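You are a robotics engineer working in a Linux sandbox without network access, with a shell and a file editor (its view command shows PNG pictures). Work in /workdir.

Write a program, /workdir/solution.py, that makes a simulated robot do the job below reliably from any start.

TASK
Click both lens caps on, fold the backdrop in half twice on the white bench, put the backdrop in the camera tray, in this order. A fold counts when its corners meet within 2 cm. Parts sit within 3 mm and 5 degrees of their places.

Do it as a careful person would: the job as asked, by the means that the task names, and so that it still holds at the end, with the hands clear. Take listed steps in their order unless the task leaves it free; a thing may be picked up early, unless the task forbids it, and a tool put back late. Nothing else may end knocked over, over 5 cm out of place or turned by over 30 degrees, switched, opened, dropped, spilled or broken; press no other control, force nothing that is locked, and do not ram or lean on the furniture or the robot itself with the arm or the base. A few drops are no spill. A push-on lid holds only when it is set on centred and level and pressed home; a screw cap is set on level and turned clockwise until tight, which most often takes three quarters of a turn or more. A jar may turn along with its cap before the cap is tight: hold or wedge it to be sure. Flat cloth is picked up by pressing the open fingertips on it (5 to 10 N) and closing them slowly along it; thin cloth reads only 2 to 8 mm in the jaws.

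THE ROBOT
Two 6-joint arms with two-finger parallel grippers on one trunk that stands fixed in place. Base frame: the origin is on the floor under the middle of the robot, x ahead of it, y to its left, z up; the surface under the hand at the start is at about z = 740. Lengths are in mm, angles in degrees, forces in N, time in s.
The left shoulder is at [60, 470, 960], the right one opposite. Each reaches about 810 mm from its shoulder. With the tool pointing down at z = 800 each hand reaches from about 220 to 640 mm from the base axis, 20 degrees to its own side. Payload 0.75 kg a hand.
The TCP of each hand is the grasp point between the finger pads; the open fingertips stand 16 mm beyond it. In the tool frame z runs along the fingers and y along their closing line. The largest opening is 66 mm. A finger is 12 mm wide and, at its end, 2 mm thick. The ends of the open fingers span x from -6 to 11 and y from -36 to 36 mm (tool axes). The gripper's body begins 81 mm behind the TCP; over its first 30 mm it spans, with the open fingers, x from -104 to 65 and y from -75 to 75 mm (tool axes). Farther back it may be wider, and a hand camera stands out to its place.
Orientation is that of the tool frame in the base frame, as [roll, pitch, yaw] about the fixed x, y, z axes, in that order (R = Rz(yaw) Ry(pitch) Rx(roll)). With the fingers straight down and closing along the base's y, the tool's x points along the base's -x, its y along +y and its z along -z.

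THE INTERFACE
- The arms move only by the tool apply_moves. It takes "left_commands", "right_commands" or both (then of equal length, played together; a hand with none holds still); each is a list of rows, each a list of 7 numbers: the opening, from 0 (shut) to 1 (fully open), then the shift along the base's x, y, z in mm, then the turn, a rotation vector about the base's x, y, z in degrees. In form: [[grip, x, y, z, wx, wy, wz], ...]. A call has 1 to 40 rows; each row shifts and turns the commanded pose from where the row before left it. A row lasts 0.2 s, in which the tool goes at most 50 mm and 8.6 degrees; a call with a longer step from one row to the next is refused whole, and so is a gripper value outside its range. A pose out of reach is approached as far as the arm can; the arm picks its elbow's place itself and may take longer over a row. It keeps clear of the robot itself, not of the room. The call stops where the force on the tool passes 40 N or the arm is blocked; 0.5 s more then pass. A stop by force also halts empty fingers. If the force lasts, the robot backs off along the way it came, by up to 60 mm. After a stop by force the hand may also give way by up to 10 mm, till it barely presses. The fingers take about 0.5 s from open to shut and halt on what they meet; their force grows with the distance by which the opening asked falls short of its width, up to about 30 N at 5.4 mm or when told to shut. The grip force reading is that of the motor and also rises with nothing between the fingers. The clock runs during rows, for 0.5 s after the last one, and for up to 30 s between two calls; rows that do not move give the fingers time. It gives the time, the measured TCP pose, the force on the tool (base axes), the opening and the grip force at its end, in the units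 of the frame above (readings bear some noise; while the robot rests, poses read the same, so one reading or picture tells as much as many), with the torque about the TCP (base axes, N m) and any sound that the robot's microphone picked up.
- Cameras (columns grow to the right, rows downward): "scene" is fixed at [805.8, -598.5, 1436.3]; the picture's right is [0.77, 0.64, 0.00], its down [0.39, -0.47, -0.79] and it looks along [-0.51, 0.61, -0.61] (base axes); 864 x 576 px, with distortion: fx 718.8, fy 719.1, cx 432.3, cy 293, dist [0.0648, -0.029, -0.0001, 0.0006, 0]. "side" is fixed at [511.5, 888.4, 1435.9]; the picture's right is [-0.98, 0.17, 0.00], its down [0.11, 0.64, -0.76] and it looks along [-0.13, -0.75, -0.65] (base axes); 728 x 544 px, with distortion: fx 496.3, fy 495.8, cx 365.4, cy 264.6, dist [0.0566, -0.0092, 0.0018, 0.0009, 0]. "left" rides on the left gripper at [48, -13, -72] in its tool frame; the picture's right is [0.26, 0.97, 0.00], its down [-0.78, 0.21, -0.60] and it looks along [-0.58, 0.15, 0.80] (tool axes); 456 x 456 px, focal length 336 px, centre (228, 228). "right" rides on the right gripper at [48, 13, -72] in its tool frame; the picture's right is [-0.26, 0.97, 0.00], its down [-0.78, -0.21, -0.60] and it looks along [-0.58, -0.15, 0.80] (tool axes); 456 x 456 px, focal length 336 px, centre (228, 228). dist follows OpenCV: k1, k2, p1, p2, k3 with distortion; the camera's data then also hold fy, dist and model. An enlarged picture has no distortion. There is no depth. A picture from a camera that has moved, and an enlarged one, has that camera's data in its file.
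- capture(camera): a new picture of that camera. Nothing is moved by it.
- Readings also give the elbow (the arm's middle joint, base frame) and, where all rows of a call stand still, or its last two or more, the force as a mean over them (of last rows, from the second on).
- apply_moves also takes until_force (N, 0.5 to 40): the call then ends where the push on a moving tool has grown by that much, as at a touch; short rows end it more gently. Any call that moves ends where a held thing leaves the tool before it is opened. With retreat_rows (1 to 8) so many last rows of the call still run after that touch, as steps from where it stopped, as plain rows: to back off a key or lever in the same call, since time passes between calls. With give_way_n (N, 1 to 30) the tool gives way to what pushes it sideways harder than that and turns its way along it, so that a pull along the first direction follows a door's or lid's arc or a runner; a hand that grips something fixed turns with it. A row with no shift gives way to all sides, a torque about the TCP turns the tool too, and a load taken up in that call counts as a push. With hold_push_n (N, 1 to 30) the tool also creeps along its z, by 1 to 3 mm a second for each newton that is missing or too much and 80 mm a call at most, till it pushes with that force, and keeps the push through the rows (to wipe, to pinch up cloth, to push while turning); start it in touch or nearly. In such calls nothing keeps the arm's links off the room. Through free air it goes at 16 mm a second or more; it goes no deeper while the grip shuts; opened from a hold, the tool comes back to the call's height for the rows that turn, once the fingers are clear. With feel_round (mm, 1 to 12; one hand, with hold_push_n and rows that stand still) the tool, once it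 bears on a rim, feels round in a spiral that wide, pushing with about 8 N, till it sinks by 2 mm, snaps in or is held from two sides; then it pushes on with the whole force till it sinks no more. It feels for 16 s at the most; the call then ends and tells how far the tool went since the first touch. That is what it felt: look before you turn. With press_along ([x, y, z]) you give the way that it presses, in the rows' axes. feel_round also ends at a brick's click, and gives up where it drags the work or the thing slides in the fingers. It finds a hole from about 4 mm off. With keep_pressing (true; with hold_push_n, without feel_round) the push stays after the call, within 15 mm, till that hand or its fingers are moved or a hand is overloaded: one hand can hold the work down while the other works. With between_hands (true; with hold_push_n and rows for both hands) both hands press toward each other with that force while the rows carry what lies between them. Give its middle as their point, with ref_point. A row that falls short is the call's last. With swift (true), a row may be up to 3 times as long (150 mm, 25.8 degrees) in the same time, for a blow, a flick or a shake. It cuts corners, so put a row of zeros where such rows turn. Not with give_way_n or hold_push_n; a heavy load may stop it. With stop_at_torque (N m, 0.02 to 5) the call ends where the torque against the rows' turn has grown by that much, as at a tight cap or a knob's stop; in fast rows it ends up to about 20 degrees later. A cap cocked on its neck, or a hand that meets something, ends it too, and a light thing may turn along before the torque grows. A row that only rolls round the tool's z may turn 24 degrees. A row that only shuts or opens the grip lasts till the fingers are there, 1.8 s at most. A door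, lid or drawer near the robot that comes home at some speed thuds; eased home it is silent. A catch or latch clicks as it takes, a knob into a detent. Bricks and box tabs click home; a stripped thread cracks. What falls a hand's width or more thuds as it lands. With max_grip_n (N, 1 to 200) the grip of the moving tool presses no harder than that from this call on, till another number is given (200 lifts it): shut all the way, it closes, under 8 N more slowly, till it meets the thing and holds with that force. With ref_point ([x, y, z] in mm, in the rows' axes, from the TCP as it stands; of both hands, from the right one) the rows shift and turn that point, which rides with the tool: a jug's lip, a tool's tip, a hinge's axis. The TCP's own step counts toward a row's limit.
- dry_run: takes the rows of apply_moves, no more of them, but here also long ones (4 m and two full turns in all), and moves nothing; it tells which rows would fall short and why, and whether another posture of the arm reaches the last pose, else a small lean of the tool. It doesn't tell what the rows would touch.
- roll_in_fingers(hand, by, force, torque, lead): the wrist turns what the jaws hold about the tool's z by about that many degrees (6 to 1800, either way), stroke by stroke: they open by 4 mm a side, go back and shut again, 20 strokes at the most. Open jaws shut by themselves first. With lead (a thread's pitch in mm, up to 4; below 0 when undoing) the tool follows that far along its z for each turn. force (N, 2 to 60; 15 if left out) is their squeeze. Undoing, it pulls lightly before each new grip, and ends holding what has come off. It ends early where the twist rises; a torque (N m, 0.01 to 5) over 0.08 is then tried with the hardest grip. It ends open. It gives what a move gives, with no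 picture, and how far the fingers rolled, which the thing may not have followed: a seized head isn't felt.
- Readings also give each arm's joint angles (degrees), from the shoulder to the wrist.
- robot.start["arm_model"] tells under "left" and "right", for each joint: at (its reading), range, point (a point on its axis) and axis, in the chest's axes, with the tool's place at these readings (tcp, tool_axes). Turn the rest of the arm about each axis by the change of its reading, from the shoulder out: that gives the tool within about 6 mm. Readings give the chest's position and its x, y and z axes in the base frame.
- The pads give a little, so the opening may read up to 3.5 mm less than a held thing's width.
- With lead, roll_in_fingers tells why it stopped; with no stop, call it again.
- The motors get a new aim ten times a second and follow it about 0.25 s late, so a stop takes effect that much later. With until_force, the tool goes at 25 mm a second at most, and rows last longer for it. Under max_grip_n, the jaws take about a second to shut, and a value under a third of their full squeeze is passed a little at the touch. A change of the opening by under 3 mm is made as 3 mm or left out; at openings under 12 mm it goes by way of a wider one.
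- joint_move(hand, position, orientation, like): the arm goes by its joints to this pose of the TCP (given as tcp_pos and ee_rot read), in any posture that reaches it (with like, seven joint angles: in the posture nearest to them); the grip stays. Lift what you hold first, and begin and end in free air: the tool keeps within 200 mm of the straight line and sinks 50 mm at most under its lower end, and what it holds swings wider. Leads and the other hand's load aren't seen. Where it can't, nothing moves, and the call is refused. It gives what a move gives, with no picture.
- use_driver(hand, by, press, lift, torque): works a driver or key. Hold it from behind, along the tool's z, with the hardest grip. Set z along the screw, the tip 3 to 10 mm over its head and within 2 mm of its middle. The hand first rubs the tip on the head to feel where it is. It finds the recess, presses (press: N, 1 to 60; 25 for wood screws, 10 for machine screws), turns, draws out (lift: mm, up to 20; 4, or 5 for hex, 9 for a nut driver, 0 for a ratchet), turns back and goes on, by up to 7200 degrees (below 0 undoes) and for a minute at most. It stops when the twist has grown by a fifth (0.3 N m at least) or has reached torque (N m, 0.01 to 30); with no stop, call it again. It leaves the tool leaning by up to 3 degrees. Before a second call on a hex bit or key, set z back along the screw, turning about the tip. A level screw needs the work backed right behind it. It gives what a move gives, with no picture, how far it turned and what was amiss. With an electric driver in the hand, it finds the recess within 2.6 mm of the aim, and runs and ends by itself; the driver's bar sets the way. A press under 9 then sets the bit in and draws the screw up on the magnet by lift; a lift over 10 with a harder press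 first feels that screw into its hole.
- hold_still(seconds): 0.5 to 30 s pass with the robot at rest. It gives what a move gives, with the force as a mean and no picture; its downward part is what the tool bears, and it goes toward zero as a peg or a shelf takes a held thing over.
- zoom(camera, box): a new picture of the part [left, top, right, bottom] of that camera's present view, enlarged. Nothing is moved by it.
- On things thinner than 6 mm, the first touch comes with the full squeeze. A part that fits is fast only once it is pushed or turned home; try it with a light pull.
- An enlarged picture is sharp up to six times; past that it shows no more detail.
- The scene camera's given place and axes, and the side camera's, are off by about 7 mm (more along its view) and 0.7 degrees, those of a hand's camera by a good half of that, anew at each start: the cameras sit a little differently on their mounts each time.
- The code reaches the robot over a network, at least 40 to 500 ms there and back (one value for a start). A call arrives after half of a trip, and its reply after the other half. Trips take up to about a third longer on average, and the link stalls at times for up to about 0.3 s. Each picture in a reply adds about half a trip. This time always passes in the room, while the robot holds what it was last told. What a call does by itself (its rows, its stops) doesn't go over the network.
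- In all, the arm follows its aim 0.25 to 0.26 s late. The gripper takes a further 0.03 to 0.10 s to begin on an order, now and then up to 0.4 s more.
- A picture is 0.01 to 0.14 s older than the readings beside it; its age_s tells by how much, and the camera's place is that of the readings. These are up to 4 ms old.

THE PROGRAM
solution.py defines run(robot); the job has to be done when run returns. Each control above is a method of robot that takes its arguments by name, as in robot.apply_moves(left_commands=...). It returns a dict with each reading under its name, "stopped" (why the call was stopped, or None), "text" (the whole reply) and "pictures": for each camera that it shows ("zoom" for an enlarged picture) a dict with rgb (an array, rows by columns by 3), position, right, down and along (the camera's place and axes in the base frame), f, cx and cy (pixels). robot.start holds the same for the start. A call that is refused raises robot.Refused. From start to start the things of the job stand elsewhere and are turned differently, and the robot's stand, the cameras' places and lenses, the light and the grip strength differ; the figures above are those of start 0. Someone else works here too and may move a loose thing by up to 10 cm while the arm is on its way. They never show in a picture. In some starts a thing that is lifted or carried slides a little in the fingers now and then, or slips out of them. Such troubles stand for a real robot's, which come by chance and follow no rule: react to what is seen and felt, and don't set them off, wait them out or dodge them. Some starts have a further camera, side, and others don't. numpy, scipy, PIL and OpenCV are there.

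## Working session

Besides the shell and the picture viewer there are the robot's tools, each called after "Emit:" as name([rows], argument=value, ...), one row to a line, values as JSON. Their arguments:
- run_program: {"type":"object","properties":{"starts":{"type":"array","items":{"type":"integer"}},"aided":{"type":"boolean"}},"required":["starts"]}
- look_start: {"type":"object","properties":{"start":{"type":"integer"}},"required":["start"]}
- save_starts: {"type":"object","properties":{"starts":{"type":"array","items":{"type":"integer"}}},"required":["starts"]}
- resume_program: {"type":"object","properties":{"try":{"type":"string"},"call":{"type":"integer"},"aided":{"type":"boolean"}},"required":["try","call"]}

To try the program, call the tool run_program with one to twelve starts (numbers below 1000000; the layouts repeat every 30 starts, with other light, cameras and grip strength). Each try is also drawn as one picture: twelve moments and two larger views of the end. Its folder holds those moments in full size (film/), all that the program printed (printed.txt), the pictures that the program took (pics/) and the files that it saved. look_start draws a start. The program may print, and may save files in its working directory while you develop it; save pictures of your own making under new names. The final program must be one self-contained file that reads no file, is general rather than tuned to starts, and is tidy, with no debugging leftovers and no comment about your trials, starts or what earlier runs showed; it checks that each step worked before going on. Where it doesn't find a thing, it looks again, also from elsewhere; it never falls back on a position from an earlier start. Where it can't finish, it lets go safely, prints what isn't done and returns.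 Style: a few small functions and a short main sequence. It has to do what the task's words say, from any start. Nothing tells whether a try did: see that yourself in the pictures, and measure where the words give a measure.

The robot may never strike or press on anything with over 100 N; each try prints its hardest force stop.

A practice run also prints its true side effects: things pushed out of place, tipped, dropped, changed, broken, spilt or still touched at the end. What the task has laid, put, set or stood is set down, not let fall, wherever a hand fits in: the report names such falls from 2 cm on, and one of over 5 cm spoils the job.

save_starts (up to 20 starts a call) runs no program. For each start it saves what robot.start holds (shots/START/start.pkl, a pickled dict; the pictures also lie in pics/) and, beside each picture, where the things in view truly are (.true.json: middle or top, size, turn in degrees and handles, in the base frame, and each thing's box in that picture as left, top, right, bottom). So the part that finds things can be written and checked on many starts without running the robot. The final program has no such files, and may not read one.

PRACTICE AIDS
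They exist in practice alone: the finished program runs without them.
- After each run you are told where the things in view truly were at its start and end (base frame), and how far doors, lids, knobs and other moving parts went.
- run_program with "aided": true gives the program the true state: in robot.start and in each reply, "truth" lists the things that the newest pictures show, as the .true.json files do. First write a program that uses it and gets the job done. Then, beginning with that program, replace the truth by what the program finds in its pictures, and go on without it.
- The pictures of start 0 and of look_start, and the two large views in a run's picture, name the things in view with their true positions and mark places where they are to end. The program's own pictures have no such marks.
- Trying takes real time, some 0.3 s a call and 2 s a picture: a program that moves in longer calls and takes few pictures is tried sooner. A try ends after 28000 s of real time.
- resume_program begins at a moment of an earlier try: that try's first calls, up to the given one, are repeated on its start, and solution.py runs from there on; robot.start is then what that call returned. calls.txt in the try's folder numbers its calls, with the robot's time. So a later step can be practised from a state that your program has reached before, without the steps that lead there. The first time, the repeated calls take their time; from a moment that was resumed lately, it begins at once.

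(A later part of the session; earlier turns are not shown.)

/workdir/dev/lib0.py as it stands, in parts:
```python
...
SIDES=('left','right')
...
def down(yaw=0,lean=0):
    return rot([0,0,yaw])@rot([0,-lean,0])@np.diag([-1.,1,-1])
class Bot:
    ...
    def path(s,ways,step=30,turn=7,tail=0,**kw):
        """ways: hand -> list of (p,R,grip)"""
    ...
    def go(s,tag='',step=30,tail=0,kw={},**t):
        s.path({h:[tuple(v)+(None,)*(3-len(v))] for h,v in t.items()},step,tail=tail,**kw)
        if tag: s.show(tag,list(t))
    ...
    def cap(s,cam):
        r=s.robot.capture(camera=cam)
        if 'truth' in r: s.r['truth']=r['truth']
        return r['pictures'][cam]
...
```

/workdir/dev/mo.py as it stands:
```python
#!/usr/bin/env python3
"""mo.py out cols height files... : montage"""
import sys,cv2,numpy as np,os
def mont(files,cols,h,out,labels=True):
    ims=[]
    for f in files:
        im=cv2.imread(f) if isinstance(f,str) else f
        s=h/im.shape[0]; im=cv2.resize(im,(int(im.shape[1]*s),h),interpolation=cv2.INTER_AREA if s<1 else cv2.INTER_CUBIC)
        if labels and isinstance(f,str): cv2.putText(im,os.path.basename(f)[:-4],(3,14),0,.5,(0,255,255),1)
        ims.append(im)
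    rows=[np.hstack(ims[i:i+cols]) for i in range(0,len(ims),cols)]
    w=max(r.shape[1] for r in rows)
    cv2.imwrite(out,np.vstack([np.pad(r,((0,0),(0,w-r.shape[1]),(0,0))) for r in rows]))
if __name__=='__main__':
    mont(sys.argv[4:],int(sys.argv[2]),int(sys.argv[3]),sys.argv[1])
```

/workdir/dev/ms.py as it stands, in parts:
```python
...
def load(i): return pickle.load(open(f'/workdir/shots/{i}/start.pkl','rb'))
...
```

Emit:
run_program(starts=[0], aided=true)

```text
start 0: the program ran to its end; ended at 40 s after 34 calls; force stops 0; side effects: backdrop is still touched; picture: runs/004_start0/film.png
truly, at the start (base frame, mm): lens cap middle [328.0, -154.0, 747.0], turned -96.0 degrees; lens cap middle [311.0, -340.0, 747.0], turned -103.0 degrees; backdrop middle [495.0, 29.0, 751.0], its own corners [[350.0, 154.0, 741.0], [403.0, -125.0, 741.0], [639.0, -96.0, 741.0], [592.0, 188.0, 741.0]], 53% lying open; white bench top [595.0, 470.0, 740.0], turned -90.0 degrees; backdrop tray top [465.0, 405.0, 744.0], turned -90.0 degrees; camera tray middle [465.0, 405.0, 757.0], turned -90.0 degrees
truly, at the end (base frame, mm): lens cap middle [328.0, -154.0, 747.0], turned -96.0 degrees; lens cap middle [311.0, -340.0, 747.0], turned -103.0 degrees; backdrop middle [437.0, -140.0, 860.0], its own corners [[281.0, -155.0, 741.0], [407.0, -188.0, 1090.0], [356.0, -241.0, 815.0], [547.0, 22.0, 741.0]], 35% lying open; white bench top [595.0, 470.0, 740.0], turned -90.0 degrees; backdrop tray top [465.0, 405.0, 744.0], turned -90.0 degrees; camera tray middle [465.0, 405.0, 757.0], turned -90.0 degrees
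3] d[-1.8  0.6  4.3] r[-0.5 -0.6 -0.1] F[2.3, -3.4, 3.2] w32.9 g0.0 
   3.7 same       r p[ 415.9 -107.6  803.1] d[-3.1 -4.6  2.1] r[-0.2  0.1 -0.1] F[-6.7, -7.7, 3.0] w32.9 g0.0 
   cloth over [[350, 154, 741], [403, -125, 741], [639, -96, 741], [592, 188, 741]] open 0.53 top 785.0 sides [244. 284. 238. 288.] {}
real 8.881475687026978
   6.7 low        l p[370.8 138.2 771.8] d[-1.2  0.2  6.8] r[-0.7 -0.7 -0.1] F[1.3, -3.4, 2.4] w32.9 g0.1 
   6.7 low        r p[ 418.4 -104.4  771. ] d[-0.6 -1.4  6. ] r[ 0.2 -0.3 -0.2] F[0.7, 0.9, 3.3] w32.9 g0.1 
   9.1 push       l p[372.1 137.1 757.8] d[ 0.1 -0.9 -7.2] r[-1.1 -1.1 -0.1] F[-4.6, 4.1, 13.9] w33.1 g0.8 
  14.3 pinch      l p[372.3 137.  756.8] d[ 0.3 -1.  -8.2] r[-1.2 -0.9 -0. ] F[-3.2, 3.3, 9.7] w0.0 g23.0 
  15.5 still      l p[372.4 136.9 756.8] d[ 0.1 -0.1  0. ] r[0. 0. 0.] F[-3.8, 4.3, 10.5] w0.0 g22.8 
  17.8 push       r p[ 419.1 -102.9  755.7] d[ 0.1  0.1 -9.3] r[ 0.6 -0.7 -0.1] F[-6.0, -6.9, 12.0] w32.8 g0.0 
  26.8 pinch      r p[419.7 -99.6 756.1] d[ 0.7  3.4 -8.9] r[ 1.3 -1.  -0.2] F[-1.3, -0.6, 10.6] w2.5 g9.1 
  28.0 still      r p[419.7 -99.7 756.1] d[ 0.  -0.1  0. ] r[0. 0. 0.] F[-1.9, -1.2, 10.1] w2.5 g9.2 
   cloth pinched [[354, 135, 740], [413, -104, 741], [642, -99, 741], [592, 188, 741]] open 0.53 top 786.0 sides [244. 246. 229. 291.] {}
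real 94.14311981201172
  31.1 up         l p[364.1 145.5 795.8] d[ -7.9   7.5 -25.2] r[ 2.3  2.3 -0. ] F[-1.6, 1.0, -5.9] w0.0 g23.5 
  31.1 up         r p[ 411.6 -109.8  792.9] d[ -7.4  -6.8 -28.1] r[-2.2  2.2  0. ] F[5.2, 6.5, -5.4] w2.3 g8.7 
   cloth up [[346, 150, 741], [404, -114, 779], [642, -99, 741], [592, 188, 741]] open 0.56 top 789.0 sides [249. 273. 241. 291.] {}
real 107.5199990272522
  35.9 high       l p[ 402.1  163.4 1108.2] d[  2.1  -1.6 -21.8] r[2.2 1.9 0.4] F[1.0, 0.8, -5.2] w0.0 g23.6 
  35.9 high       r p[ 401.3 -166.2 1105.9] d[  1.3  -1.2 -24.1] r[-2.5  2.2 -0.3] F[1.9, 0.5, -3.6] w2.3 g8.7 
   cloth high [[275, -148, 741], [408, -175, 1084], [358, -220, 810], [546, 33, 741]] open 0.35 top 1101.0 sides [326. 369. 282. 323.] {}
real 124.19798541069031
  38.6 wide       l p[ 402.3  176.5 1113.5] d[  2.3  -3.5 -16.5] r[1.6 1.3 0.5] F[5.4, -8.8, 3.7] w0.0 g23.4 
  38.6 wide       r p[ 400.2 -178.7 1112.4] d[  0.2   1.3 -17.6] r[-2.1  1.6 -0.4] F[5.2, 9.6, 3.1] w2.3 g8.0 
   cloth wide [[281, -155, 741], [407, -188, 1090], [352, -232, 816], [547, 22, 741]] open 0.35 top 1106.0 sides [320. 373. 283. 329.] {}
real 137.10126042366028
```

```bash
cd /workdir/runs; d=$(ls -d */ | tail -1); echo $d; cat $d/printed.txt; ls $d/pics/*.png | wc -l
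```

```text
004_start0/
   cloth  [[350, 154, 741], [403, -125, 741], [639, -96, 741], [592, 188, 741]] open 0.53 top 785.0 sides [244. 284. 238. 288.] {}
   2.8 over       l p[370.2 138.  806.4] d[-1.8 -0.   5.4] r[-0.4 -0.5 -0.1] F[1.9, -1.6, 2.2] w32.9 g0.0 
   2.8 over       r p[ 415.7 -107.8  803. ] d[-3.3 -4.8  2. ] r[-0.3  0.2 -0.1] F[-6.8, -7.6, 1.9] w32.9 g0.1 
   3.7 same       l p[370.2 138.6 805.3] d[-1.8  0.6  4.3] r[-0.5 -0.6 -0.1] F[2.3, -3.4, 3.2] w32.9 g0.0 
   3.7 same       r p[ 415.9 -107.6  803.1] d[-3.1 -4.6  2.1] r[-0.2  0.1 -0.1] F[-6.7, -7.7, 3.0] w32.9 g0.0 
   cloth over [[350, 154, 741], [403, -125, 741], [639, -96, 741], [592, 188, 741]] open 0.53 top 785.0 sides [244. 284. 238. 288.] {}
real 8.881475687026978
   6.7 low        l p[370.8 138.2 771.8] d[-1.2  0.2  6.8] r[-0.7 -0.7 -0.1] F[1.3, -3.4, 2.4] w32.9 g0.1 
   6.7 low        r p[ 418.4 -104.4  771. ] d[-0.6 -1.4  6. ] r[ 0.2 -0.3 -0.2] F[0.7, 0.9, 3.3] w32.9 g0.1 
   9.1 push       l p[372.1 137.1 757.8] d[ 0.1 -0.9 -7.2] r[-1.1 -1.1 -0.1] F[-4.6, 4.1, 13.9] w33.1 g0.8 
  14.3 pinch      l p[372.3 137.  756.8] d[ 0.3 -1.  -8.2] r[-1.2 -0.9 -0. ] F[-3.2, 3.3, 9.7] w0.0 g23.0 
  15.5 still      l p[372.4 136.9 756.8] d[ 0.1 -0.1  0. ] r[0. 0. 0.] F[-3.8, 4.3, 10.5] w0.0 g22.8 
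  17.8 push       r p[ 419.1 -102.9  755.7] d[ 0.1  0.1 -9.3] r[ 0.6 -0.7 -0.1] F[-6.0, -6.9, 12.0] w32.8 g0.0 
  26.8 pinch      r p[419.7 -99.6 756.1] d[ 0.7  3.4 -8.9] r[ 1.3 -1.  -0.2] F[-1.3, -0.6, 10.6] w2.5 g9.1 
  28.0 still      r p[419.7 -99.7 756.1] d[ 0.  -0.1  0. ] r[0. 0. 0.] F[-1.9, -1.2, 10.1] w2.5 g9.2 
   cloth pinched [[354, 135, 740], [413, -104, 741], [642, -99, 741], [592, 188, 741]] open 0.53 top 786.0 sides [244. 246. 229. 291.] {}
real 94.14311981201172
  31.1 up         l p[364.1 145.5 795.8] d[ -7.9   7.5 -25.2] r[ 2.3  2.3 -0. ] F[-1.6, 1.0, -5.9] w0.0 g23.5 
  31.1 up         r p[ 411.6 -109.8  792.9] d[ -7.4  -6.8 -28.1] r[-2.2  2.2  0. ] F[5.2, 6.5, -5.4] w2.3 g8.7 
   cloth up [[346, 150, 741], [404, -114, 779], [642, -99, 741], [592, 188, 741]] open 0.56 top 789.0 sides [249. 273. 241. 291.] {}
real 107.5199990272522
  35.9 high       l p[ 402.1  163.4 1108.2] d[  2.1  -1.6 -21.8] r[2.2 1.9 0.4] F[1.0, 0.8, -5.2] w0.0 g23.6 
  35.9 high       r p[ 401.3 -166.2 1105.9] d[  1.3  -1.2 -24.1] r[-2.5  2.2 -0.3] F[1.9, 0.5, -3.6] w2.3 g8.7 
   cloth high [[275, -148, 741], [408, -175, 1084], [358, -220, 810], [546, 33, 741]] open 0.35 top 1101.0 sides [326. 369. 282. 323.] {}
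real 124.19798541069031
  38.6 wide       l p[ 402.3  176.5 1113.5] d[  2.3  -3.5 -16.5] r[1.6 1.3 0.5] F[5.4, -8.8, 3.7] w0.0 g23.4 
  38.6 wide       r p[ 400.2 -178.7 1112.4] d[  0.2   1.3 -17.6] r[-2.1  1.6 -0.4] F[5.2, 9.6, 3.1] w2.3 g8.0 
   cloth wide [[281, -155, 741], [407, -188, 1090], [352, -232, 816], [547, 22, 741]] open 0.35 top 1106.0 sides [320. 373. 283. 329.] {}
real 137.10126042366028
26
```

```bash
cd /workdir/runs/004_start0/pics; ls *.png | tr '\n' ' '; f=($(ls *.png | tail -n +5)); ../../../dev/mo.py /workdir/dev/o.png 6 260 $(ls *.png | tail -n +5 | grep -v scene)
```

```text
000_left.png 000_right.png 000_scene.png 000_side.png 003_left.png 004_right.png 005_scene.png 006_zoom.png 009_left.png 014_right.png 018_left.png 019_right.png 020_scene.png 021_zoom.png 023_left.png 024_right.png 025_scene.png 026_zoom.png 028_left.png 029_right.png 030_scene.png 031_zoom.png 033_left.png 034_right.png 035_scene.png 036_zoom.png 
```

View /workdir/dev/o.png

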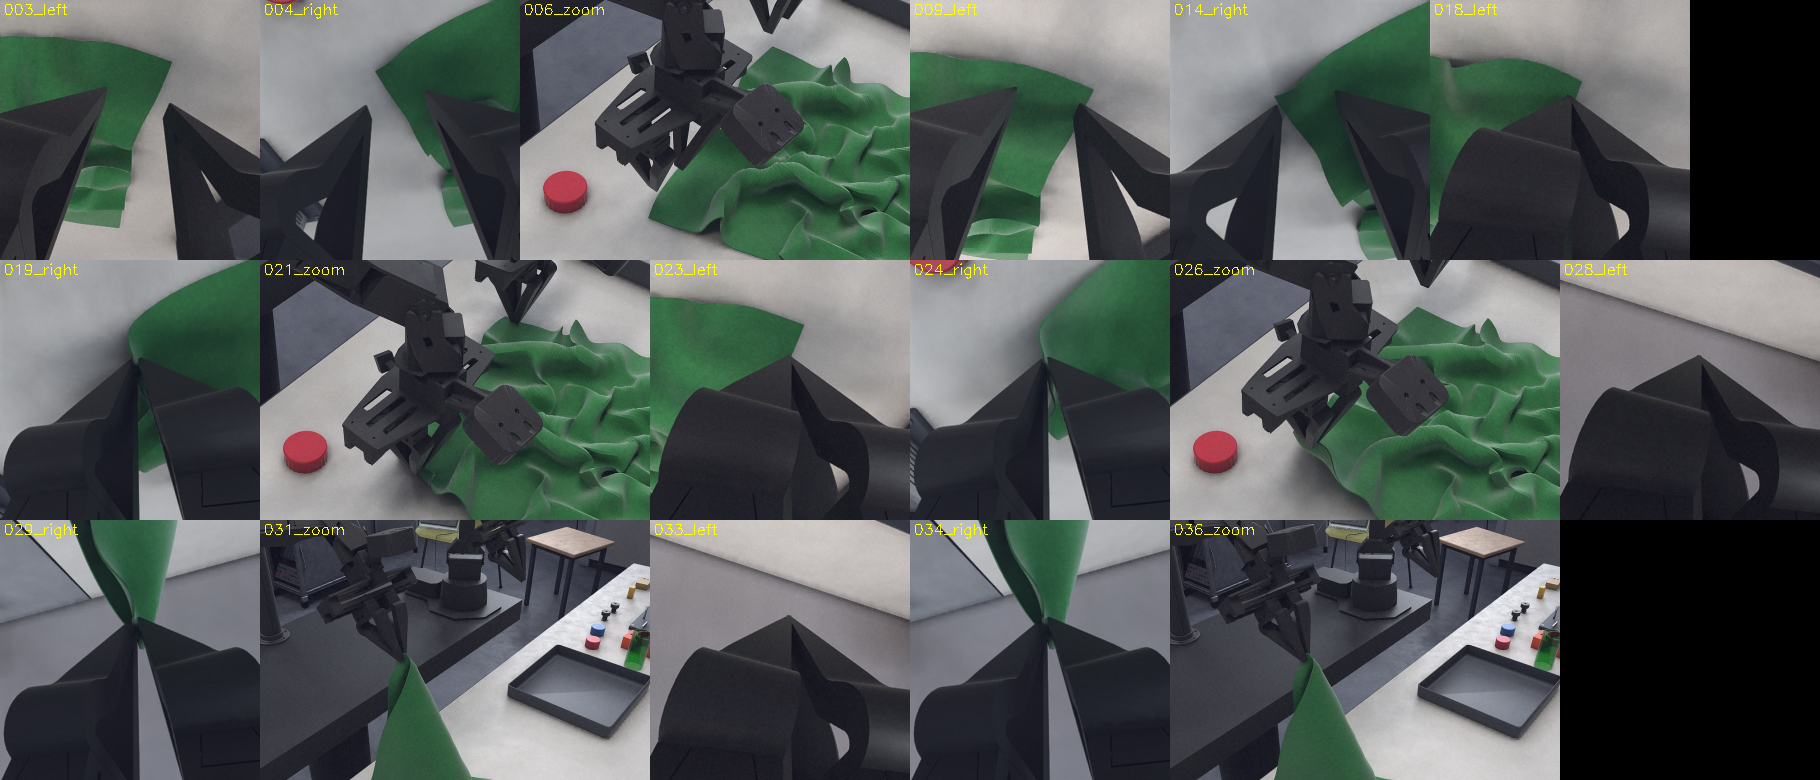

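```bash
cd /workdir
cat > solution.py <<'E'
import sys; sys.path.insert(0,'/workdir/dev')
from lib0 import *
def run(robot):
    b=Bot(robot); log=[]
    Rs=[(330,-230,1000,0,0),(330,-230,900,0,0),(400,-250,860,0,0),(330,-330,900,30,0),(330,-330,1000,30,0),(400,-130,950,-30,0),(400,-130,950,0,-20),(480,-250,950,0,-30),(380,-150,950,0,20),(330,-100,1050,30,0),(450,-80,1000,45,-15),(450,-100,950,20,-15),(430,-200,920,80,0),(430,-150,950,-70,0),(330,-230,1000,0,0),(330,-230,1100,0,0),(330,-230,1000,0,0)]
    Ls=[(330,100,1000,0,0),(330,130,1050,-20,0),(400,140,1000,-30,0),(330,250,950,0,0),(330,250,1000,-30,0),(400,230,950,30,0),(400,150,1000,0,-20),(480,200,1000,0,-30),(300,150,1000,0,15),(330,200,1050,-30,0),(450,180,1000,-45,-15),(450,200,950,-20,-15),(430,250,1000,-80,0),(430,150,1000,70,0),(330,100,1000,0,0),(330,100,1100,0,0),(330,100,1000,0,0)]
    for l,r in zip(Ls,Rs):
        b.go('p',left=(l[:3],down(*l[3:])),right=(r[:3],down(*r[3:])),step=45,tail=2)
        log.append((b.r,{h:b.cap(h) for h in SIDES}))
    log.append((robot.start,{}))
    pickle.dump(log,open('scan.pkl','wb'))
E
cat > dev/col.py <<'E'
import pickle,sys,cv2,numpy as np,json
np.set_printoptions(precision=2,suppress=True,linewidth=200)
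for i in range(0,30,2):
    s=pickle.load(open(f'/workdir/shots/{i}/start.pkl','rb'))
    for cam in ('scene','right'):
        im=s['pictures'][cam]['rgb'].astype(float); 
        v=im.min(2); w=np.median(im[v>np.percentile(v,75)],0)
        n=im/w; r,g,b=n[...,0],n[...,1],n[...,2]
        G=(g>1.3*r)&(g>1.3*b)&(g>.1); Rm=(r>1.6*g)&(r>1.5*b)&(r>.3); B=(b>1.6*r)&(b>1.4*g)&(b>.25); K=n.max(2)<.3
        print(i,cam[:2],w,'G',np.median(n[G],0),'R',np.median(n[Rm],0),'B',np.median(n[B],0) if B.any() else '',B.sum(),'K',np.median(n[K],0))
E
python3 dev/col.py
```

```text
0 sc [200. 198. 198.] G [0.29 0.55 0.36] R [0.83 0.32 0.39] B [0.26 0.35 0.61] 1261 K [0.17 0.18 0.21]
0 ri [147. 148. 151.] G [0.27 0.54 0.35] R [0.97 0.49 0.54] B [0.16 0.22 0.41] 920 K [0.2  0.21 0.26]
2 sc [181. 181. 191.] G [0.28 0.52 0.35] R [0.87 0.3  0.38] B [0.14 0.19 0.34] 853 K [0.18 0.18 0.21]
2 ri [168. 167. 173.] G [0.27 0.52 0.35] R [0.99 0.44 0.5 ] B [0.15 0.21 0.38] 797 K [0.21 0.21 0.25]
4 sc [165. 178. 192.] G [0.32 0.58 0.4 ] R [0.85 0.26 0.33] B [0.21 0.27 0.47] 789 K [0.21 0.22 0.26]
4 ri [145. 147. 155.] G [0.28 0.55 0.36] R [0.92 0.32 0.4 ] B [0.19 0.25 0.46] 1065 K [0.23 0.24 0.28]
6 sc [200. 205. 208.] G [0.29 0.55 0.36] R [0.9  0.39 0.45] B [0.28 0.41 0.69] 1120 K [0.17 0.17 0.2 ]
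6 ri [208. 202. 200.] G [0.3  0.57 0.38] R [0.95 0.41 0.46] B [0.16 0.21 0.39] 663 K [0.21 0.22 0.25]
8 sc [160. 156. 146.] G [0.34 0.61 0.42] R [0.73 0.33 0.34] B [0.2  0.26 0.4 ] 647 K [0.21 0.21 0.25]
8 ri [135. 130. 124.] G [0.3  0.61 0.4 ] R [0.81 0.29 0.39] B [0.16 0.22 0.42] 808 K [0.21 0.22 0.27]
10 sc [142. 157. 160.] G [0.27 0.54 0.35] R [0.87 0.33 0.4 ] B [0.17 0.25 0.43] 615 K [0.16 0.18 0.23]
10 ri [138. 133. 125.] G [0.27 0.53 0.34] R [0.96 0.38 0.45] B [0.17 0.23 0.43] 570 K [0.2  0.2  0.25]
12 sc [179. 175. 175.] G [0.36 0.63 0.43] R [0.68 0.32 0.3 ] B [0.17 0.22 0.35] 1825 K [0.21 0.21 0.25]
12 ri [189. 186. 186.] G [0.31 0.6  0.4 ] R [0.94 0.47 0.52] B [0.15 0.19 0.34] 1161 K [0.19 0.19 0.23]
14 sc [174. 172. 171.] G [0.33 0.59 0.39] R [0.86 0.3  0.38] B [0.14 0.2  0.36] 572 K [0.17 0.17 0.21]
14 ri [167. 170. 170.] G [0.3  0.58 0.38] R [0.96 0.4  0.46] B [0.14 0.19 0.35] 553 K [0.17 0.18 0.22]
16 sc [175. 169. 167.] G [0.34 0.6  0.41] R [0.81 0.34 0.38] B [0.33 0.47 0.71] 2022 K [0.19 0.2  0.25]
16 ri [167. 159. 153.] G [0.29 0.57 0.38] R [0.84 0.3  0.39] B [0.18 0.24 0.43] 434 K [0.22 0.22 0.27]
18 sc [189. 180. 169.] G [0.29 0.53 0.35] R [0.91 0.37 0.43] B [0.56 0.77 1.15] 624 K [0.17 0.18 0.21]
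18 ri [165. 164. 157.] G [0.27 0.55 0.36] R [0.97 0.37 0.44] B [0.14 0.2  0.38] 1248 K [0.19 0.2  0.24]
20 sc [182. 181. 181.] G [0.3  0.58 0.38] R [0.88 0.33 0.38] B [0.19 0.27 0.45] 799 K [0.18 0.18 0.22]
20 ri [188. 184. 184.] G [0.31 0.6  0.39] R [0.94 0.5  0.54] B [0.15 0.2  0.36] 578 K [0.19 0.19 0.23]
22 sc [202. 198. 199.] G [0.31 0.57 0.37] R [0.82 0.32 0.39] B [0.21 0.29 0.49] 1062 K [0.18 0.18 0.22]
22 ri [180. 170. 165.] G [0.32 0.62 0.41] R [0.82 0.38 0.43] B [0.15 0.19 0.35] 609 K [0.2  0.21 0.24]
24 sc [182. 183. 186.] G [0.3  0.56 0.38] R [0.82 0.36 0.37] B [0.42 0.63 0.97] 777 K [0.21 0.21 0.25]
24 ri [136. 136. 138.] G [0.27 0.52 0.36] R [0.85 0.33 0.4 ] B [0.21 0.27 0.49] 422 K [0.23 0.23 0.28]
26 sc [169. 166. 166.] G [0.32 0.59 0.4 ] R [0.73 0.35 0.28] B [0.2  0.24 0.37] 687 K [0.22 0.23 0.27]
26 ri [122. 124. 126.] G [0.26 0.52 0.35] R [0.95 0.41 0.47] B [0.17 0.23 0.44] 939 K [0.21 0.23 0.27]
28 sc [181. 179. 184.] G [0.29 0.55 0.36] R [1.01 0.44 0.49] B [0.17 0.23 0.41] 604 K [0.19 0.2  0.23]
28 ri [144. 140. 141.] G [0.26 0.52 0.34] R [0.97 0.35 0.43] B [0.16 0.21 0.4 ] 551 K [0.2  0.21 0.25]
```

Emit:
run_program(starts=[0,3,6,9], aided=true)

```text
start 0: the program ran to its end; ended at 51 s after 51 calls; force stops 0; side effects: none; picture: runs/005_start0/film.png
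truly, at the start (base frame, mm): lens cap middle [328.0, -154.0, 747.0], turned -96.0 degrees; lens cap middle [311.0, -340.0, 747.0], turned -103.0 degrees; backdrop middle [495.0, 29.0, 751.0], its own corners [[350.0, 154.0, 741.0], [403.0, -125.0, 741.0], [639.0, -96.0, 741.0], [592.0, 188.0, 741.0]], 53% lying open; white bench top [595.0, 470.0, 740.0], turned -90.0 degrees; backdrop tray top [465.0, 405.0, 744.0], turned -90.0 degrees; camera tray middle [465.0, 405.0, 757.0], turned -90.0 degrees
truly, at the end (base frame, mm): lens cap middle [328.0, -154.0, 747.0], turned -96.0 degrees; lens cap middle [311.0, -340.0, 747.0], turned -103.0 degrees; backdrop middle [495.0, 29.0, 751.0], its own corners [[350.0, 154.0, 741.0], [403.0, -125.0, 741.0], [639.0, -96.0, 741.0], [592.0, 188.0, 741.0]], 53% lying open; white bench top [595.0, 470.0, 740.0], turned -90.0 degrees; backdrop tray top [465.0, 405.0, 744.0], turned -90.0 degrees
can: row 3 (row 3: joint 5 at its end (1 is at the shoulder); short by 10.0 mm and 1.0 degrees)']
  20.3 p          l p[452.5 182.4 999.9] d[-27.5 -17.6  -0.1] r[ 0.  -3.6  0.5] F[-15.6, 8.1, -5.1] w66.1 g0.0 
  20.3 p          r p[ 459.5 -218.3  953.6] d[-20.5  31.7   3.6] r[ 0.2 -2.9 -0.5] F[-15.1, -8.2, -2.8] w66.1 g0.2 
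  23.7 p          l p[272.4 132.2 995. ] d[-27.6 -17.8  -5. ] r[ 0.6 -3.3 -0.2] F[4.3, -7.5, 1.2] w66.1 g0.0 
  23.7 p          r p[ 360.3 -122.1  938.8] d[-19.7  27.9 -11.2] r[-1.2 -1.9  0.1] F[5.5, 8.9, -0.3] w66.1 g0.2 
  26.7 p          l p[ 300.7  182.4 1043.2] d[-29.3 -17.6  -6.8] r[-1.4 -2.1 -0. ] F[-2.3, 1.2, -4.8] w66.1 g0.0 
  26.7 p          r p[ 311.6  -72.3 1050.4] d[-18.4  27.7   0.4] r[ 1.4 -2.1 -0.3] F[-1.3, -4.2, 0.1] w66.1 g0.0 
    ['right hand out of reach, approached as far as the arm can: row 3 (row 3: the arm is stretched; short by 16.0 mm and 2.0 degrees)']
  28.7 p          l p[ 388.4  170.  1013.2] d[-61.6 -10.   13.2] r[-5.4 -4.8  4. ] F[-8.8, 6.9, -5.0] w66.1 g0.0 
  28.7 p          r p[ 385.4  -58.1 1018.1] d[-64.6  21.9  18.1] r[ 5.4 -5.9 -5.6] F[-2.8, -4.2, 0.2] w66.1 g0.1 
  31.3 p          l p[391.  188.  951.8] d[-59.  -12.    1.8] r[-1.8 -5.7  3.7] F[3.0, -3.7, -2.6] w66.1 g0.1 
  31.3 p          r p[385.4 -77.4 950.5] d[-64.6  22.6   0.5] r[ 0.7 -6.6 -4.8] F[12.0, 15.1, 1.9] w66.1 g0.0 
  35.0 p          l p[ 373.5  236.9 1006.7] d[-56.5 -13.1   6.7] r[-7.   1.6  3.8] F[9.7, -6.6, 1.7] w66.1 g0.0 
  35.0 p          r p[ 364.3 -179.4  930.4] d[-65.7  20.6  10.4] r[ 7.1  1.7 -5.4] F[9.0, 7.0, 0.1] w66.1 g0.0 
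  41.1 p          l p[ 371.5  141.4 1013.4] d[-58.5  -8.6  13.4] r[ 8.  -3.5  3.5] F[-7.6, 9.3, -4.3] w66.1 g0.2 
  41.1 p          r p[ 366.4 -129.9  971.4] d[-63.6  20.1  21.4] r[-8.6 -4.  -5.4] F[-6.0, -9.4, -4.2] w66.1 g0.0 
  45.1 p          l p[ 274.2   88.6 1004.5] d[-55.8 -11.4   4.5] r[ 0.9 -7.4  4.3] F[5.8, -11.2, 3.2] w66.1 g0.0 
  45.1 p          r p[ 266.4 -208.6 1016.3] d[-63.6  21.4  16.3] r[-0.3 -7.9 -5.6] F[5.0, 8.1, 2.8] w66.1 g0.1 
  47.5 p          l p[ 272.6   88.5 1113.6] d[-57.4 -11.5  13.6] r[-0.6 -7.6  3.8] F[-5.8, 10.1, -8.5] w66.1 g0.1 
  47.5 p          r p[ 265.5 -208.1 1120.1] d[-64.5  21.9  20.1] r[ 0.5 -8.3 -5.3] F[-3.8, -4.3, -5.8] w66.1 g0.0 
  49.9 p          l p[ 272.9   87.7 1003.2] d[-57.1 -12.3   3.2] r[ 0.6 -7.1  3.6] F[6.5, -10.2, 2.2] w66.1 g0.0 
  49.9 p          r p[ 265.  -208.2 1020.7] d[-65.   21.8  20.7] r[ 0.3 -8.  -5.1] F[4.2, 4.6, 4.1] w66.1 g0.0

start 3: the program ran to its end; ended at 47 s after 51 calls; force stops 0; side effects: none; picture: runs/005_start3/film.png
truly, at the start (base frame, mm): lens cap middle [406.0, -155.0, 747.0], turned -75.0 degrees; lens cap middle [300.0, -248.0, 747.0], turned -113.0 degrees; backdrop middle [495.0, 29.0, 751.0], its own corners [[350.0, 154.0, 741.0], [403.0, -125.0, 741.0], [639.0, -96.0, 741.0], [592.0, 188.0, 741.0]], 53% lying open; white bench top [595.0, 470.0, 740.0], turned -90.0 degrees; backdrop tray top [465.0, 405.0, 744.0], turned -90.0 degrees
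truly, at the end (base frame, mm): lens cap middle [406.0, -155.0, 747.0], turned -75.0 degrees; lens cap middle [300.0, -248.0, 747.0], turned -113.0 degrees; backdrop middle [495.0, 29.0, 751.0], its own corners [[350.0, 154.0, 741.0], [403.0, -125.0, 741.0], [639.0, -96.0, 741.0], [592.0, 188.0, 741.0]], 53% lying open; white bench top [595.0, 470.0, 740.0], turned -90.0 degrees; backdrop tray top [465.0, 405.0, 744.0], turned -90.0 degrees; camera tray middle [465.0, 405.0, 757.0], turned -90.0 degrees
 (row 3: joint 5 at its end (1 is at the shoulder); short by 8.0 mm and 1.0 degrees)']
  19.0 p          l p[ 452.6  185.5 1000.3] d[-27.4 -14.5   0.3] r[-0.5 -3.4  0.9] F[-20.2, 10.3, -6.7] w65.9 g0.1 
  19.0 p          r p[ 457.  -218.9  953.6] d[-23.   31.1   3.6] r[ 0.2 -2.5 -0.7] F[-15.0, -6.5, -2.1] w65.9 g0.0 
  22.2 p          l p[272.9 135.4 992.1] d[-27.1 -14.6  -7.9] r[ 0.8 -2.7 -0.4] F[4.6, -10.5, 1.9] w65.9 g0.0 
  22.2 p          r p[ 360.  -120.6  938.8] d[-20.   29.4 -11.2] r[-1.3 -1.8  0.2] F[6.0, 9.9, -1.3] w65.9 g0.0 
  24.9 p          l p[ 301.1  184.6 1046.3] d[-28.9 -15.4  -3.7] r[-1.7 -1.9  0.2] F[-4.3, 3.7, -6.0] w65.9 g0.0 
  24.9 p          r p[ 310.   -71.3 1051.9] d[-20.   28.7   1.9] r[ 1.7 -1.8 -0.4] F[-6.9, -11.1, -5.4] w65.9 g0.0 
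    ['right hand out of reach, approached as far as the arm can: row 3 (row 3: the arm is stretched; short by 18.0 mm and 3.0 degrees)']
  26.7 p          l p[ 389.6  169.8 1013. ] d[-60.4 -10.2  13. ] r[-5.1 -4.6  4.1] F[-10.8, 9.4, -4.8] w65.9 g0.0 
  26.7 p          r p[ 383.9  -55.3 1025.2] d[-66.1  24.7  25.2] r[ 6.4 -6.9 -6.2] F[-3.1, -3.2, -0.6] w65.9 g0.0 
  29.1 p          l p[392.1 189.5 950.2] d[-57.9 -10.5   0.2] r[-1.4 -5.1  3.6] F[11.8, -9.1, 1.9] w65.9 g0.0 
  29.1 p          r p[383.6 -78.2 952. ] d[-66.4  21.8   2. ] r[ 0.7 -6.7 -5.2] F[11.4, 15.3, 1.2] w65.9 g0.0 
  32.4 p          l p[ 375.1  238.4 1005.4] d[-54.9 -11.6   5.4] r[-6.4  1.7  4. ] F[10.2, -7.2, 2.0] w65.9 g0.0 
  32.4 p          r p[ 362.1 -179.5  931.4] d[-67.9  20.5  11.4] r[ 7.3  1.6 -5.8] F[6.9, 5.9, -1.8] w65.9 g0.0 
  38.5 p          l p[ 372.3  143.6 1013.5] d[-57.7  -6.4  13.5] r[ 7.5 -3.6  3.5] F[-9.8, 11.0, -4.9] w65.9 g0.0 
  38.5 p          r p[ 362.8 -129.5  972.9] d[-67.2  20.5  22.9] r[-8.4 -4.1 -5.2] F[-5.7, -9.5, -3.3] w65.9 g0.0 
  42.1 p          l p[ 274.5   89.9 1001.7] d[-55.5 -10.1   1.7] r[ 0.9 -6.9  3.9] F[6.7, -12.7, 2.5] w65.9 g0.0 
  42.1 p          r p[ 266.  -204.7 1017.5] d[-64.   25.3  17.5] r[ 0.1 -8.1 -6. ] F[5.3, 7.5, 0.5] w65.9 g0.1 
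  44.2 p          l p[ 272.2   91.6 1111.5] d[-57.8  -8.4  11.5] r[-0.3 -7.4  4. ] F[-4.0, 9.9, -7.9] w65.9 g0.1 
  44.2 p          r p[ 265.  -207.2 1117.9] d[-65.   22.8  17.9] r[ 0.3 -8.2 -5.7] F[-0.9, -2.0, -5.6] w65.9 g0.0 
  46.4 p          l p[ 273.4   88.8 1004.1] d[-56.6 -11.2   4.1] r[ 0.8 -6.9  3.6] F[5.7, -12.2, 3.5] w65.9 g0.0 
  46.4 p          r p[ 264.1 -206.7 1021.7] d[-65.9  23.3  21.7] r[ 0.3 -8.1 -5.4] F[2.4, 5.4, 2.9] w65.9 g0.0

start 6: the program ran to its end; ended at 50 s after 51 calls; force stops 0; side effects: none; picture: runs/005_start6/film.png
truly, at the start (base frame, mm): lens cap middle [403.0, -166.0, 747.0], turned -87.0 degrees; lens cap middle [341.0, -209.0, 747.0], turned -88.0 degrees; backdrop middle [495.0, 29.0, 751.0], its own corners [[350.0, 154.0, 741.0], [403.0, -125.0, 741.0], [639.0, -96.0, 741.0], [592.0, 188.0, 741.0]], 53% lying open; white bench top [595.0, 470.0, 740.0], turned -90.0 degrees; backdrop tray top [465.0, 405.0, 744.0], turned -90.0 degrees; camera tray middle [465.0, 405.0, 757.0], turned -90.0 degrees
truly, at the end (base frame, mm): lens cap middle [403.0, -166.0, 747.0], turned -87.0 degrees; lens cap middle [341.0, -209.0, 747.0], turned -88.0 degrees; backdrop middle [495.0, 29.0, 751.0], its own corners [[350.0, 154.0, 741.0], [403.0, -125.0, 741.0], [639.0, -96.0, 741.0], [592.0, 188.0, 741.0]], 53% lying open; white bench top [595.0, 470.0, 740.0], turned -90.0 degrees; backdrop tray top [465.0, 405.0, 744.0], turned -90.0 degrees
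 3 (row 3: joint 5 at its end (1 is at the shoulder); short by 9.0 mm and 1.0 degrees)']
  20.3 p          l p[ 451.5  182.9 1001.2] d[-28.5 -17.1   1.2] r[-0.1 -4.   0.4] F[-18.4, 11.1, -5.9] w66.0 g0.0 
  20.3 p          r p[ 456.6 -218.5  953.7] d[-23.4  31.5   3.7] r[ 0.2 -2.8 -0.6] F[-14.6, -7.3, -3.8] w66.0 g0.1 
  23.7 p          l p[273.  132.3 993.8] d[-27.  -17.7  -6.2] r[ 1.1 -3.3 -0.4] F[5.9, -10.3, 2.1] w66.0 g0.0 
  23.7 p          r p[ 359.7 -121.5  938.6] d[-20.3  28.5 -11.4] r[-1.  -1.6  0.2] F[4.1, 6.1, -1.3] w66.0 g0.0 
  26.6 p          l p[ 300.8  181.8 1043.3] d[-29.2 -18.2  -6.7] r[-1.5 -2.2 -0. ] F[-2.7, 1.6, -5.6] w66.0 g0.0 
  26.6 p          r p[ 311.6  -73.1 1051.7] d[-18.4  26.9   1.7] r[ 1.5 -2.2 -0.2] F[-6.2, -11.1, -6.5] w66.0 g0.1 
    ['right hand out of reach, approached as far as the arm can: row 3 (row 3: the arm is stretched; short by 18.0 mm and 3.0 degrees)']
  28.6 p          l p[ 389.1  170.7 1015. ] d[-60.9  -9.3  15. ] r[-5.3 -5.   4.1] F[-9.8, 9.2, -5.7] w66.0 g0.0 
  28.6 p          r p[ 385.3  -57.7 1019.6] d[-64.7  22.3  19.6] r[ 5.6 -6.  -6.2] F[-4.4, -5.3, -0.5] w66.0 g0.0 
  31.2 p          l p[391.  187.  952.3] d[-59.  -13.    2.3] r[-1.3 -5.8  3.6] F[10.9, -8.6, 1.2] w66.0 g0.1 
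  31.2 p          r p[382.7 -79.4 953.8] d[-67.3  20.6   3.8] r[ 0.9 -6.8 -5.5] F[10.4, 12.2, 1.6] w66.0 g0.1 
  34.8 p          l p[ 373.2  237.1 1007.2] d[-56.8 -12.9   7.2] r[-6.7  1.6  3.9] F[9.9, -8.0, 2.7] w66.0 g0.1 
  34.8 p          r p[ 362.2 -180.1  931.8] d[-67.8  19.9  11.8] r[ 7.4  1.5 -5.8] F[8.5, 8.2, 0.6] w66.0 g0.1 
  40.9 p          l p[ 371.9  141.5 1014.8] d[-58.1  -8.5  14.8] r[ 7.9 -3.5  3.3] F[-8.9, 11.0, -6.0] w66.0 g0.0 
  40.9 p          r p[ 362.6 -130.   971.8] d[-67.4  20.   21.8] r[-8.7 -4.1 -5.4] F[-7.3, -8.8, -2.3] w66.0 g0.1 
  44.9 p          l p[ 273.8   88.3 1002.7] d[-56.2 -11.7   2.7] r[ 1.2 -7.2  4.1] F[6.7, -13.1, 3.2] w66.0 g0.1 
  44.9 p          r p[ 264.9 -207.2 1017.7] d[-65.1  22.8  17.7] r[-0.  -7.9 -5.9] F[5.1, 7.7, 2.6] w66.0 g0.0 
  47.2 p          l p[ 272.7   88.8 1114. ] d[-57.3 -11.2  14. ] r[-0.6 -7.9  3.9] F[-5.3, 12.1, -8.4] w66.0 g0.0 
  47.2 p          r p[ 263.9 -207.3 1117.8] d[-66.1  22.7  17.8] r[ 0.3 -8.1 -5.7] F[-2.1, -2.8, -6.0] w66.0 g0.1 
  49.5 p          l p[ 273.7   87.8 1003.5] d[-56.3 -12.2   3.5] r[ 0.8 -7.3  3.7] F[5.5, -12.0, 3.5] w66.0 g0.1 
  49.5 p          r p[ 263.  -208.1 1019.2] d[-67.   21.9  19.2] r[ 0.2 -8.1 -5.6] F[4.3, 5.9, 3.5] w66.0 g0.1

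start 9: the program ran to its end; ended at 52 s after 51 calls; force stops 0; side effects: none; picture: runs/005_start9/film.png
truly, at the start (base frame, mm): lens cap middle [403.0, -171.0, 747.0], turned -74.0 degrees; lens cap middle [357.0, -245.0, 747.0], turned -126.0 degrees; backdrop middle [495.0, 29.0, 751.0], its own corners [[350.0, 154.0, 741.0], [403.0, -125.0, 741.0], [639.0, -96.0, 741.0], [592.0, 188.0, 741.0]], 53% lying open; white bench top [595.0, 470.0, 740.0], turned -90.0 degrees; backdrop tray top [465.0, 405.0, 744.0], turned -90.0 degrees; camera tray middle [465.0, 405.0, 757.0], turned -90.0 degrees
truly, at the end (base frame, mm): lens cap middle [403.0, -171.0, 747.0], turned -74.0 degrees; lens cap middle [357.0, -245.0, 747.0], turned -126.0 degrees; backdrop middle [495.0, 29.0, 751.0], its own corners [[350.0, 154.0, 741.0], [403.0, -125.0, 741.0], [639.0, -96.0, 741.0], [592.0, 188.0, 741.0]], 53% lying open; white bench top [595.0, 470.0, 740.0], turned -90.0 degrees; backdrop tray top [465.0, 405.0, 744.0], turned -90.0 degrees
 at its end (1 is at the shoulder); short by 10.0 mm and 1.0 degrees)']
  20.8 p          l p[ 451.4  185.3 1002.7] d[-28.6 -14.7   2.7] r[-0.2 -3.6  0.7] F[-18.0, 9.8, -5.9] w66.0 g0.0 
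  20.8 p          r p[ 458.1 -218.5  953.3] d[-21.9  31.5   3.3] r[ 0.3 -2.6 -0.6] F[-15.3, -7.0, -3.8] w66.0 g0.2 
  24.2 p          l p[272.1 134.2 995.5] d[-27.9 -15.8  -4.5] r[ 0.8 -3.2 -0.5] F[5.1, -11.7, 3.1] w66.0 g0.0 
  24.2 p          r p[ 362.1 -121.7  941. ] d[-17.9  28.3  -9. ] r[-1.  -1.7  0.2] F[5.7, 8.7, -0.6] w66.0 g0.0 
  27.3 p          l p[ 300.6  183.5 1045.6] d[-29.4 -16.5  -4.4] r[-1.5 -2.  -0. ] F[-2.5, 3.5, -6.3] w66.0 g0.0 
  27.3 p          r p[ 309.6  -72.1 1052.5] d[-20.4  27.9   2.5] r[ 1.6 -2.2 -0.3] F[-5.9, -10.7, -5.6] w66.0 g0.0 
    ['right hand out of reach, approached as far as the arm can: row 3 (row 3: joint 5 at its end (1 is at the shoulder); short by 17.0 mm and 3.0 degrees)']
  29.6 p          l p[ 387.4  168.7 1017. ] d[-62.6 -11.3  17. ] r[-5.5 -4.9  3.8] F[-10.4, 9.3, -5.7] w66.0 g0.1 
  29.6 p          r p[ 384.3  -57.2 1019.8] d[-65.7  22.8  19.8] r[ 5.8 -6.1 -5.6] F[0.5, 1.6, 2.9] w66.0 g0.1 
  32.3 p          l p[392.1 185.7 955. ] d[-57.9 -14.3   5. ] r[-1.6 -5.8  3.7] F[10.2, -9.1, 2.3] w66.0 g0.1 
  32.3 p          r p[383.9 -78.8 952.2] d[-66.1  21.2   2.2] r[ 0.9 -6.7 -5.2] F[8.4, 9.6, 0.3] w66.0 g0.2 
  35.9 p          l p[ 373.8  236.2 1007.1] d[-56.2 -13.8   7.1] r[-6.7  1.6  3.8] F[8.4, -6.1, -0.2] w66.0 g0.0 
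  35.9 p          r p[ 363.6 -179.4  930.7] d[-66.4  20.6  10.7] r[ 7.6  1.5 -5.4] F[8.5, 7.2, -0.6] w66.0 g0.1 
  42.1 p          l p[ 371.2  141.3 1015.1] d[-58.8  -8.7  15.1] r[ 7.6 -3.5  3.4] F[-8.8, 10.5, -5.0] w66.0 g0.1 
  42.1 p          r p[ 364.1 -130.7  971.4] d[-65.9  19.3  21.4] r[-8.7 -3.9 -5.6] F[-2.6, -2.1, 0.4] w66.0 g0.1 
  46.0 p          l p[ 273.    89.3 1003.5] d[-57.  -10.7   3.5] r[ 0.5 -6.9  4.1] F[6.6, -12.5, 2.6] w66.0 g0.1 
  46.0 p          r p[ 267.7 -206.7 1016.7] d[-62.3  23.3  16.7] r[ 0.2 -8.1 -5.8] F[3.8, 6.7, 1.5] w66.0 g0.1 
  48.4 p          l p[ 269.4   90.7 1110.4] d[-60.6  -9.3  10.4] r[-0.8 -7.4  4.1] F[-5.4, 12.0, -8.9] w66.0 g0.1 
  48.4 p          r p[ 266.1 -207.4 1118.3] d[-63.9  22.6  18.3] r[ 0.3 -8.1 -5.8] F[-1.4, -2.3, -5.3] w66.0 g0.1 
  50.9 p          l p[ 270.    89.2 1002.9] d[-60.  -10.8   2.9] r[ 0.5 -7.   3.6] F[6.7, -12.0, 3.5] w66.0 g0.0 
  50.9 p          r p[ 266.3 -205.3 1021.4] d[-63.7  24.7  21.4] r[ 0.6 -8.1 -5.3] F[2.5, 5.0, 3.3] w66.0 g0.1
```

```bash
cd /workdir/runs; ls; d=$(ls -d */ | tail -1); cut -c1-110 $d/printed.txt | head -20; cd $d/pics; ../../../dev/mo.py /workdir/dev/o.png 8 200 $(ls *right.png | tail -n +2 | head -16) $(ls *left.png | tail -n +2| head -16)
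```

```text
003_start0
004_start0
005_start0
005_start3
005_start6
005_start9
   1.7 p          l p[331.3  99.4 996.8] d[ 1.3 -0.6 -3.2] r[ 0.3  0.3 -0.1] F[7.5, -9.1, 3.2] w66.0 g0.0 
   1.7 p          r p[ 328.5 -229.   997.3] d[-1.5  1.  -2.7] r[-0.5  0.8 -0.1] F[7.4, 7.2, 2.2] w66.0 g0.0 
   4.2 p          l p[ 331.3  126.8 1036.4] d[  1.3  -3.2 -13.6] r[1.3 1.5 0.2] F[-1.1, -0.4, -6.8] w66.0 g0.1
   4.2 p          r p[ 326.2 -231.3  908. ] d[-3.8 -1.3  8. ] r[ 0.6 -0.5 -0.1] F[0.9, 0.6, 4.2] w66.0 g0.0 
   6.5 p          l p[ 396.   139.4 1005.1] d[-4.  -0.6  5.1] r[-0.5  0.6  0. ] F[-6.7, 5.5, -1.5] w66.0 g0.0 
   6.5 p          r p[ 391.7 -257.7  864.6] d[-8.3 -7.7  4.6] r[ 0.2  0.1 -0.1] F[-7.0, -4.3, 1.4] w66.0 g0.1 
   9.3 p          l p[328.7 247.2 950.2] d[-1.3 -2.8  0.2] r[ 0.2  1.  -0.4] F[8.1, -6.8, 0.9] w66.0 g0.1 
   9.3 p          r p[ 329.6 -330.6  901.5] d[-0.4 -0.6  1.5] r[ 0.4  0.8 -0.2] F[5.8, 4.6, -2.8] w66.0 g0.0 
  12.0 p          l p[329.  251.4 994.3] d[-1.   1.4 -5.7] r[0.4 2.1 0.2] F[-0.4, 0.0, -6.6] w66.0 g0.1 
  12.0 p          r p[ 328.4 -331.1  996.9] d[-1.6 -1.1 -3.1] r[ 0.2  1.6 -0.1] F[0.7, 1.4, -5.6] w66.0 g0.0 
  15.7 p          l p[395.  231.4 954.6] d[-5.   1.4  4.6] r[ 0.1 -0.  -0.2] F[-9.2, 6.4, -1.7] w66.0 g0.1 
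  15.7 p          r p[ 398.1 -133.5  951.6] d[-1.9 -3.5  1.6] r[ 0.  -0.6  0.1] F[-8.3, -8.2, -2.8] w66.0 g0.1
  18.8 p          l p[ 401.6  152.7 1003.3] d[1.6 2.7 3.3] r[-0.1 -0.2  0.9] F[-14.3, 11.3, -6.2] w66.0 g0.0 
  18.8 p          r p[ 398.1 -130.7  951.8] d[-1.9 -0.7  1.8] r[ 0.4 -0.4 -0.2] F[-11.8, -9.2, -3.0] w66.0 g0.
    ['left hand out of reach, approached as far as the arm can: row 3 (row 3: joint 5 at its end (1 is at the 
  20.8 p          l p[ 451.4  185.3 1002.7] d[-28.6 -14.7   2.7] r[-0.2 -3.6  0.7] F[-18.0, 9.8, -5.9] w66.0 g
  20.8 p          r p[ 458.1 -218.5  953.3] d[-21.9  31.5   3.3] r[ 0.3 -2.6 -0.6] F[-15.3, -7.0, -3.8] w66.0 
  24.2 p          l p[272.1 134.2 995.5] d[-27.9 -15.8  -4.5] r[ 0.8 -3.2 -0.5] F[5.1, -11.7, 3.1] w66.0 g0.0 
  24.2 p          r p[ 362.1 -121.7  941. ] d[-17.9  28.3  -9. ] r[-1.  -1.7  0.2] F[5.7, 8.7, -0.6] w66.0 g0.
  27.3 p          l p[ 300.6  183.5 1045.6] d[-29.4 -16.5  -4.4] r[-1.5 -2.  -0. ] F[-2.5, 3.5, -6.3] w66.0 g0
```

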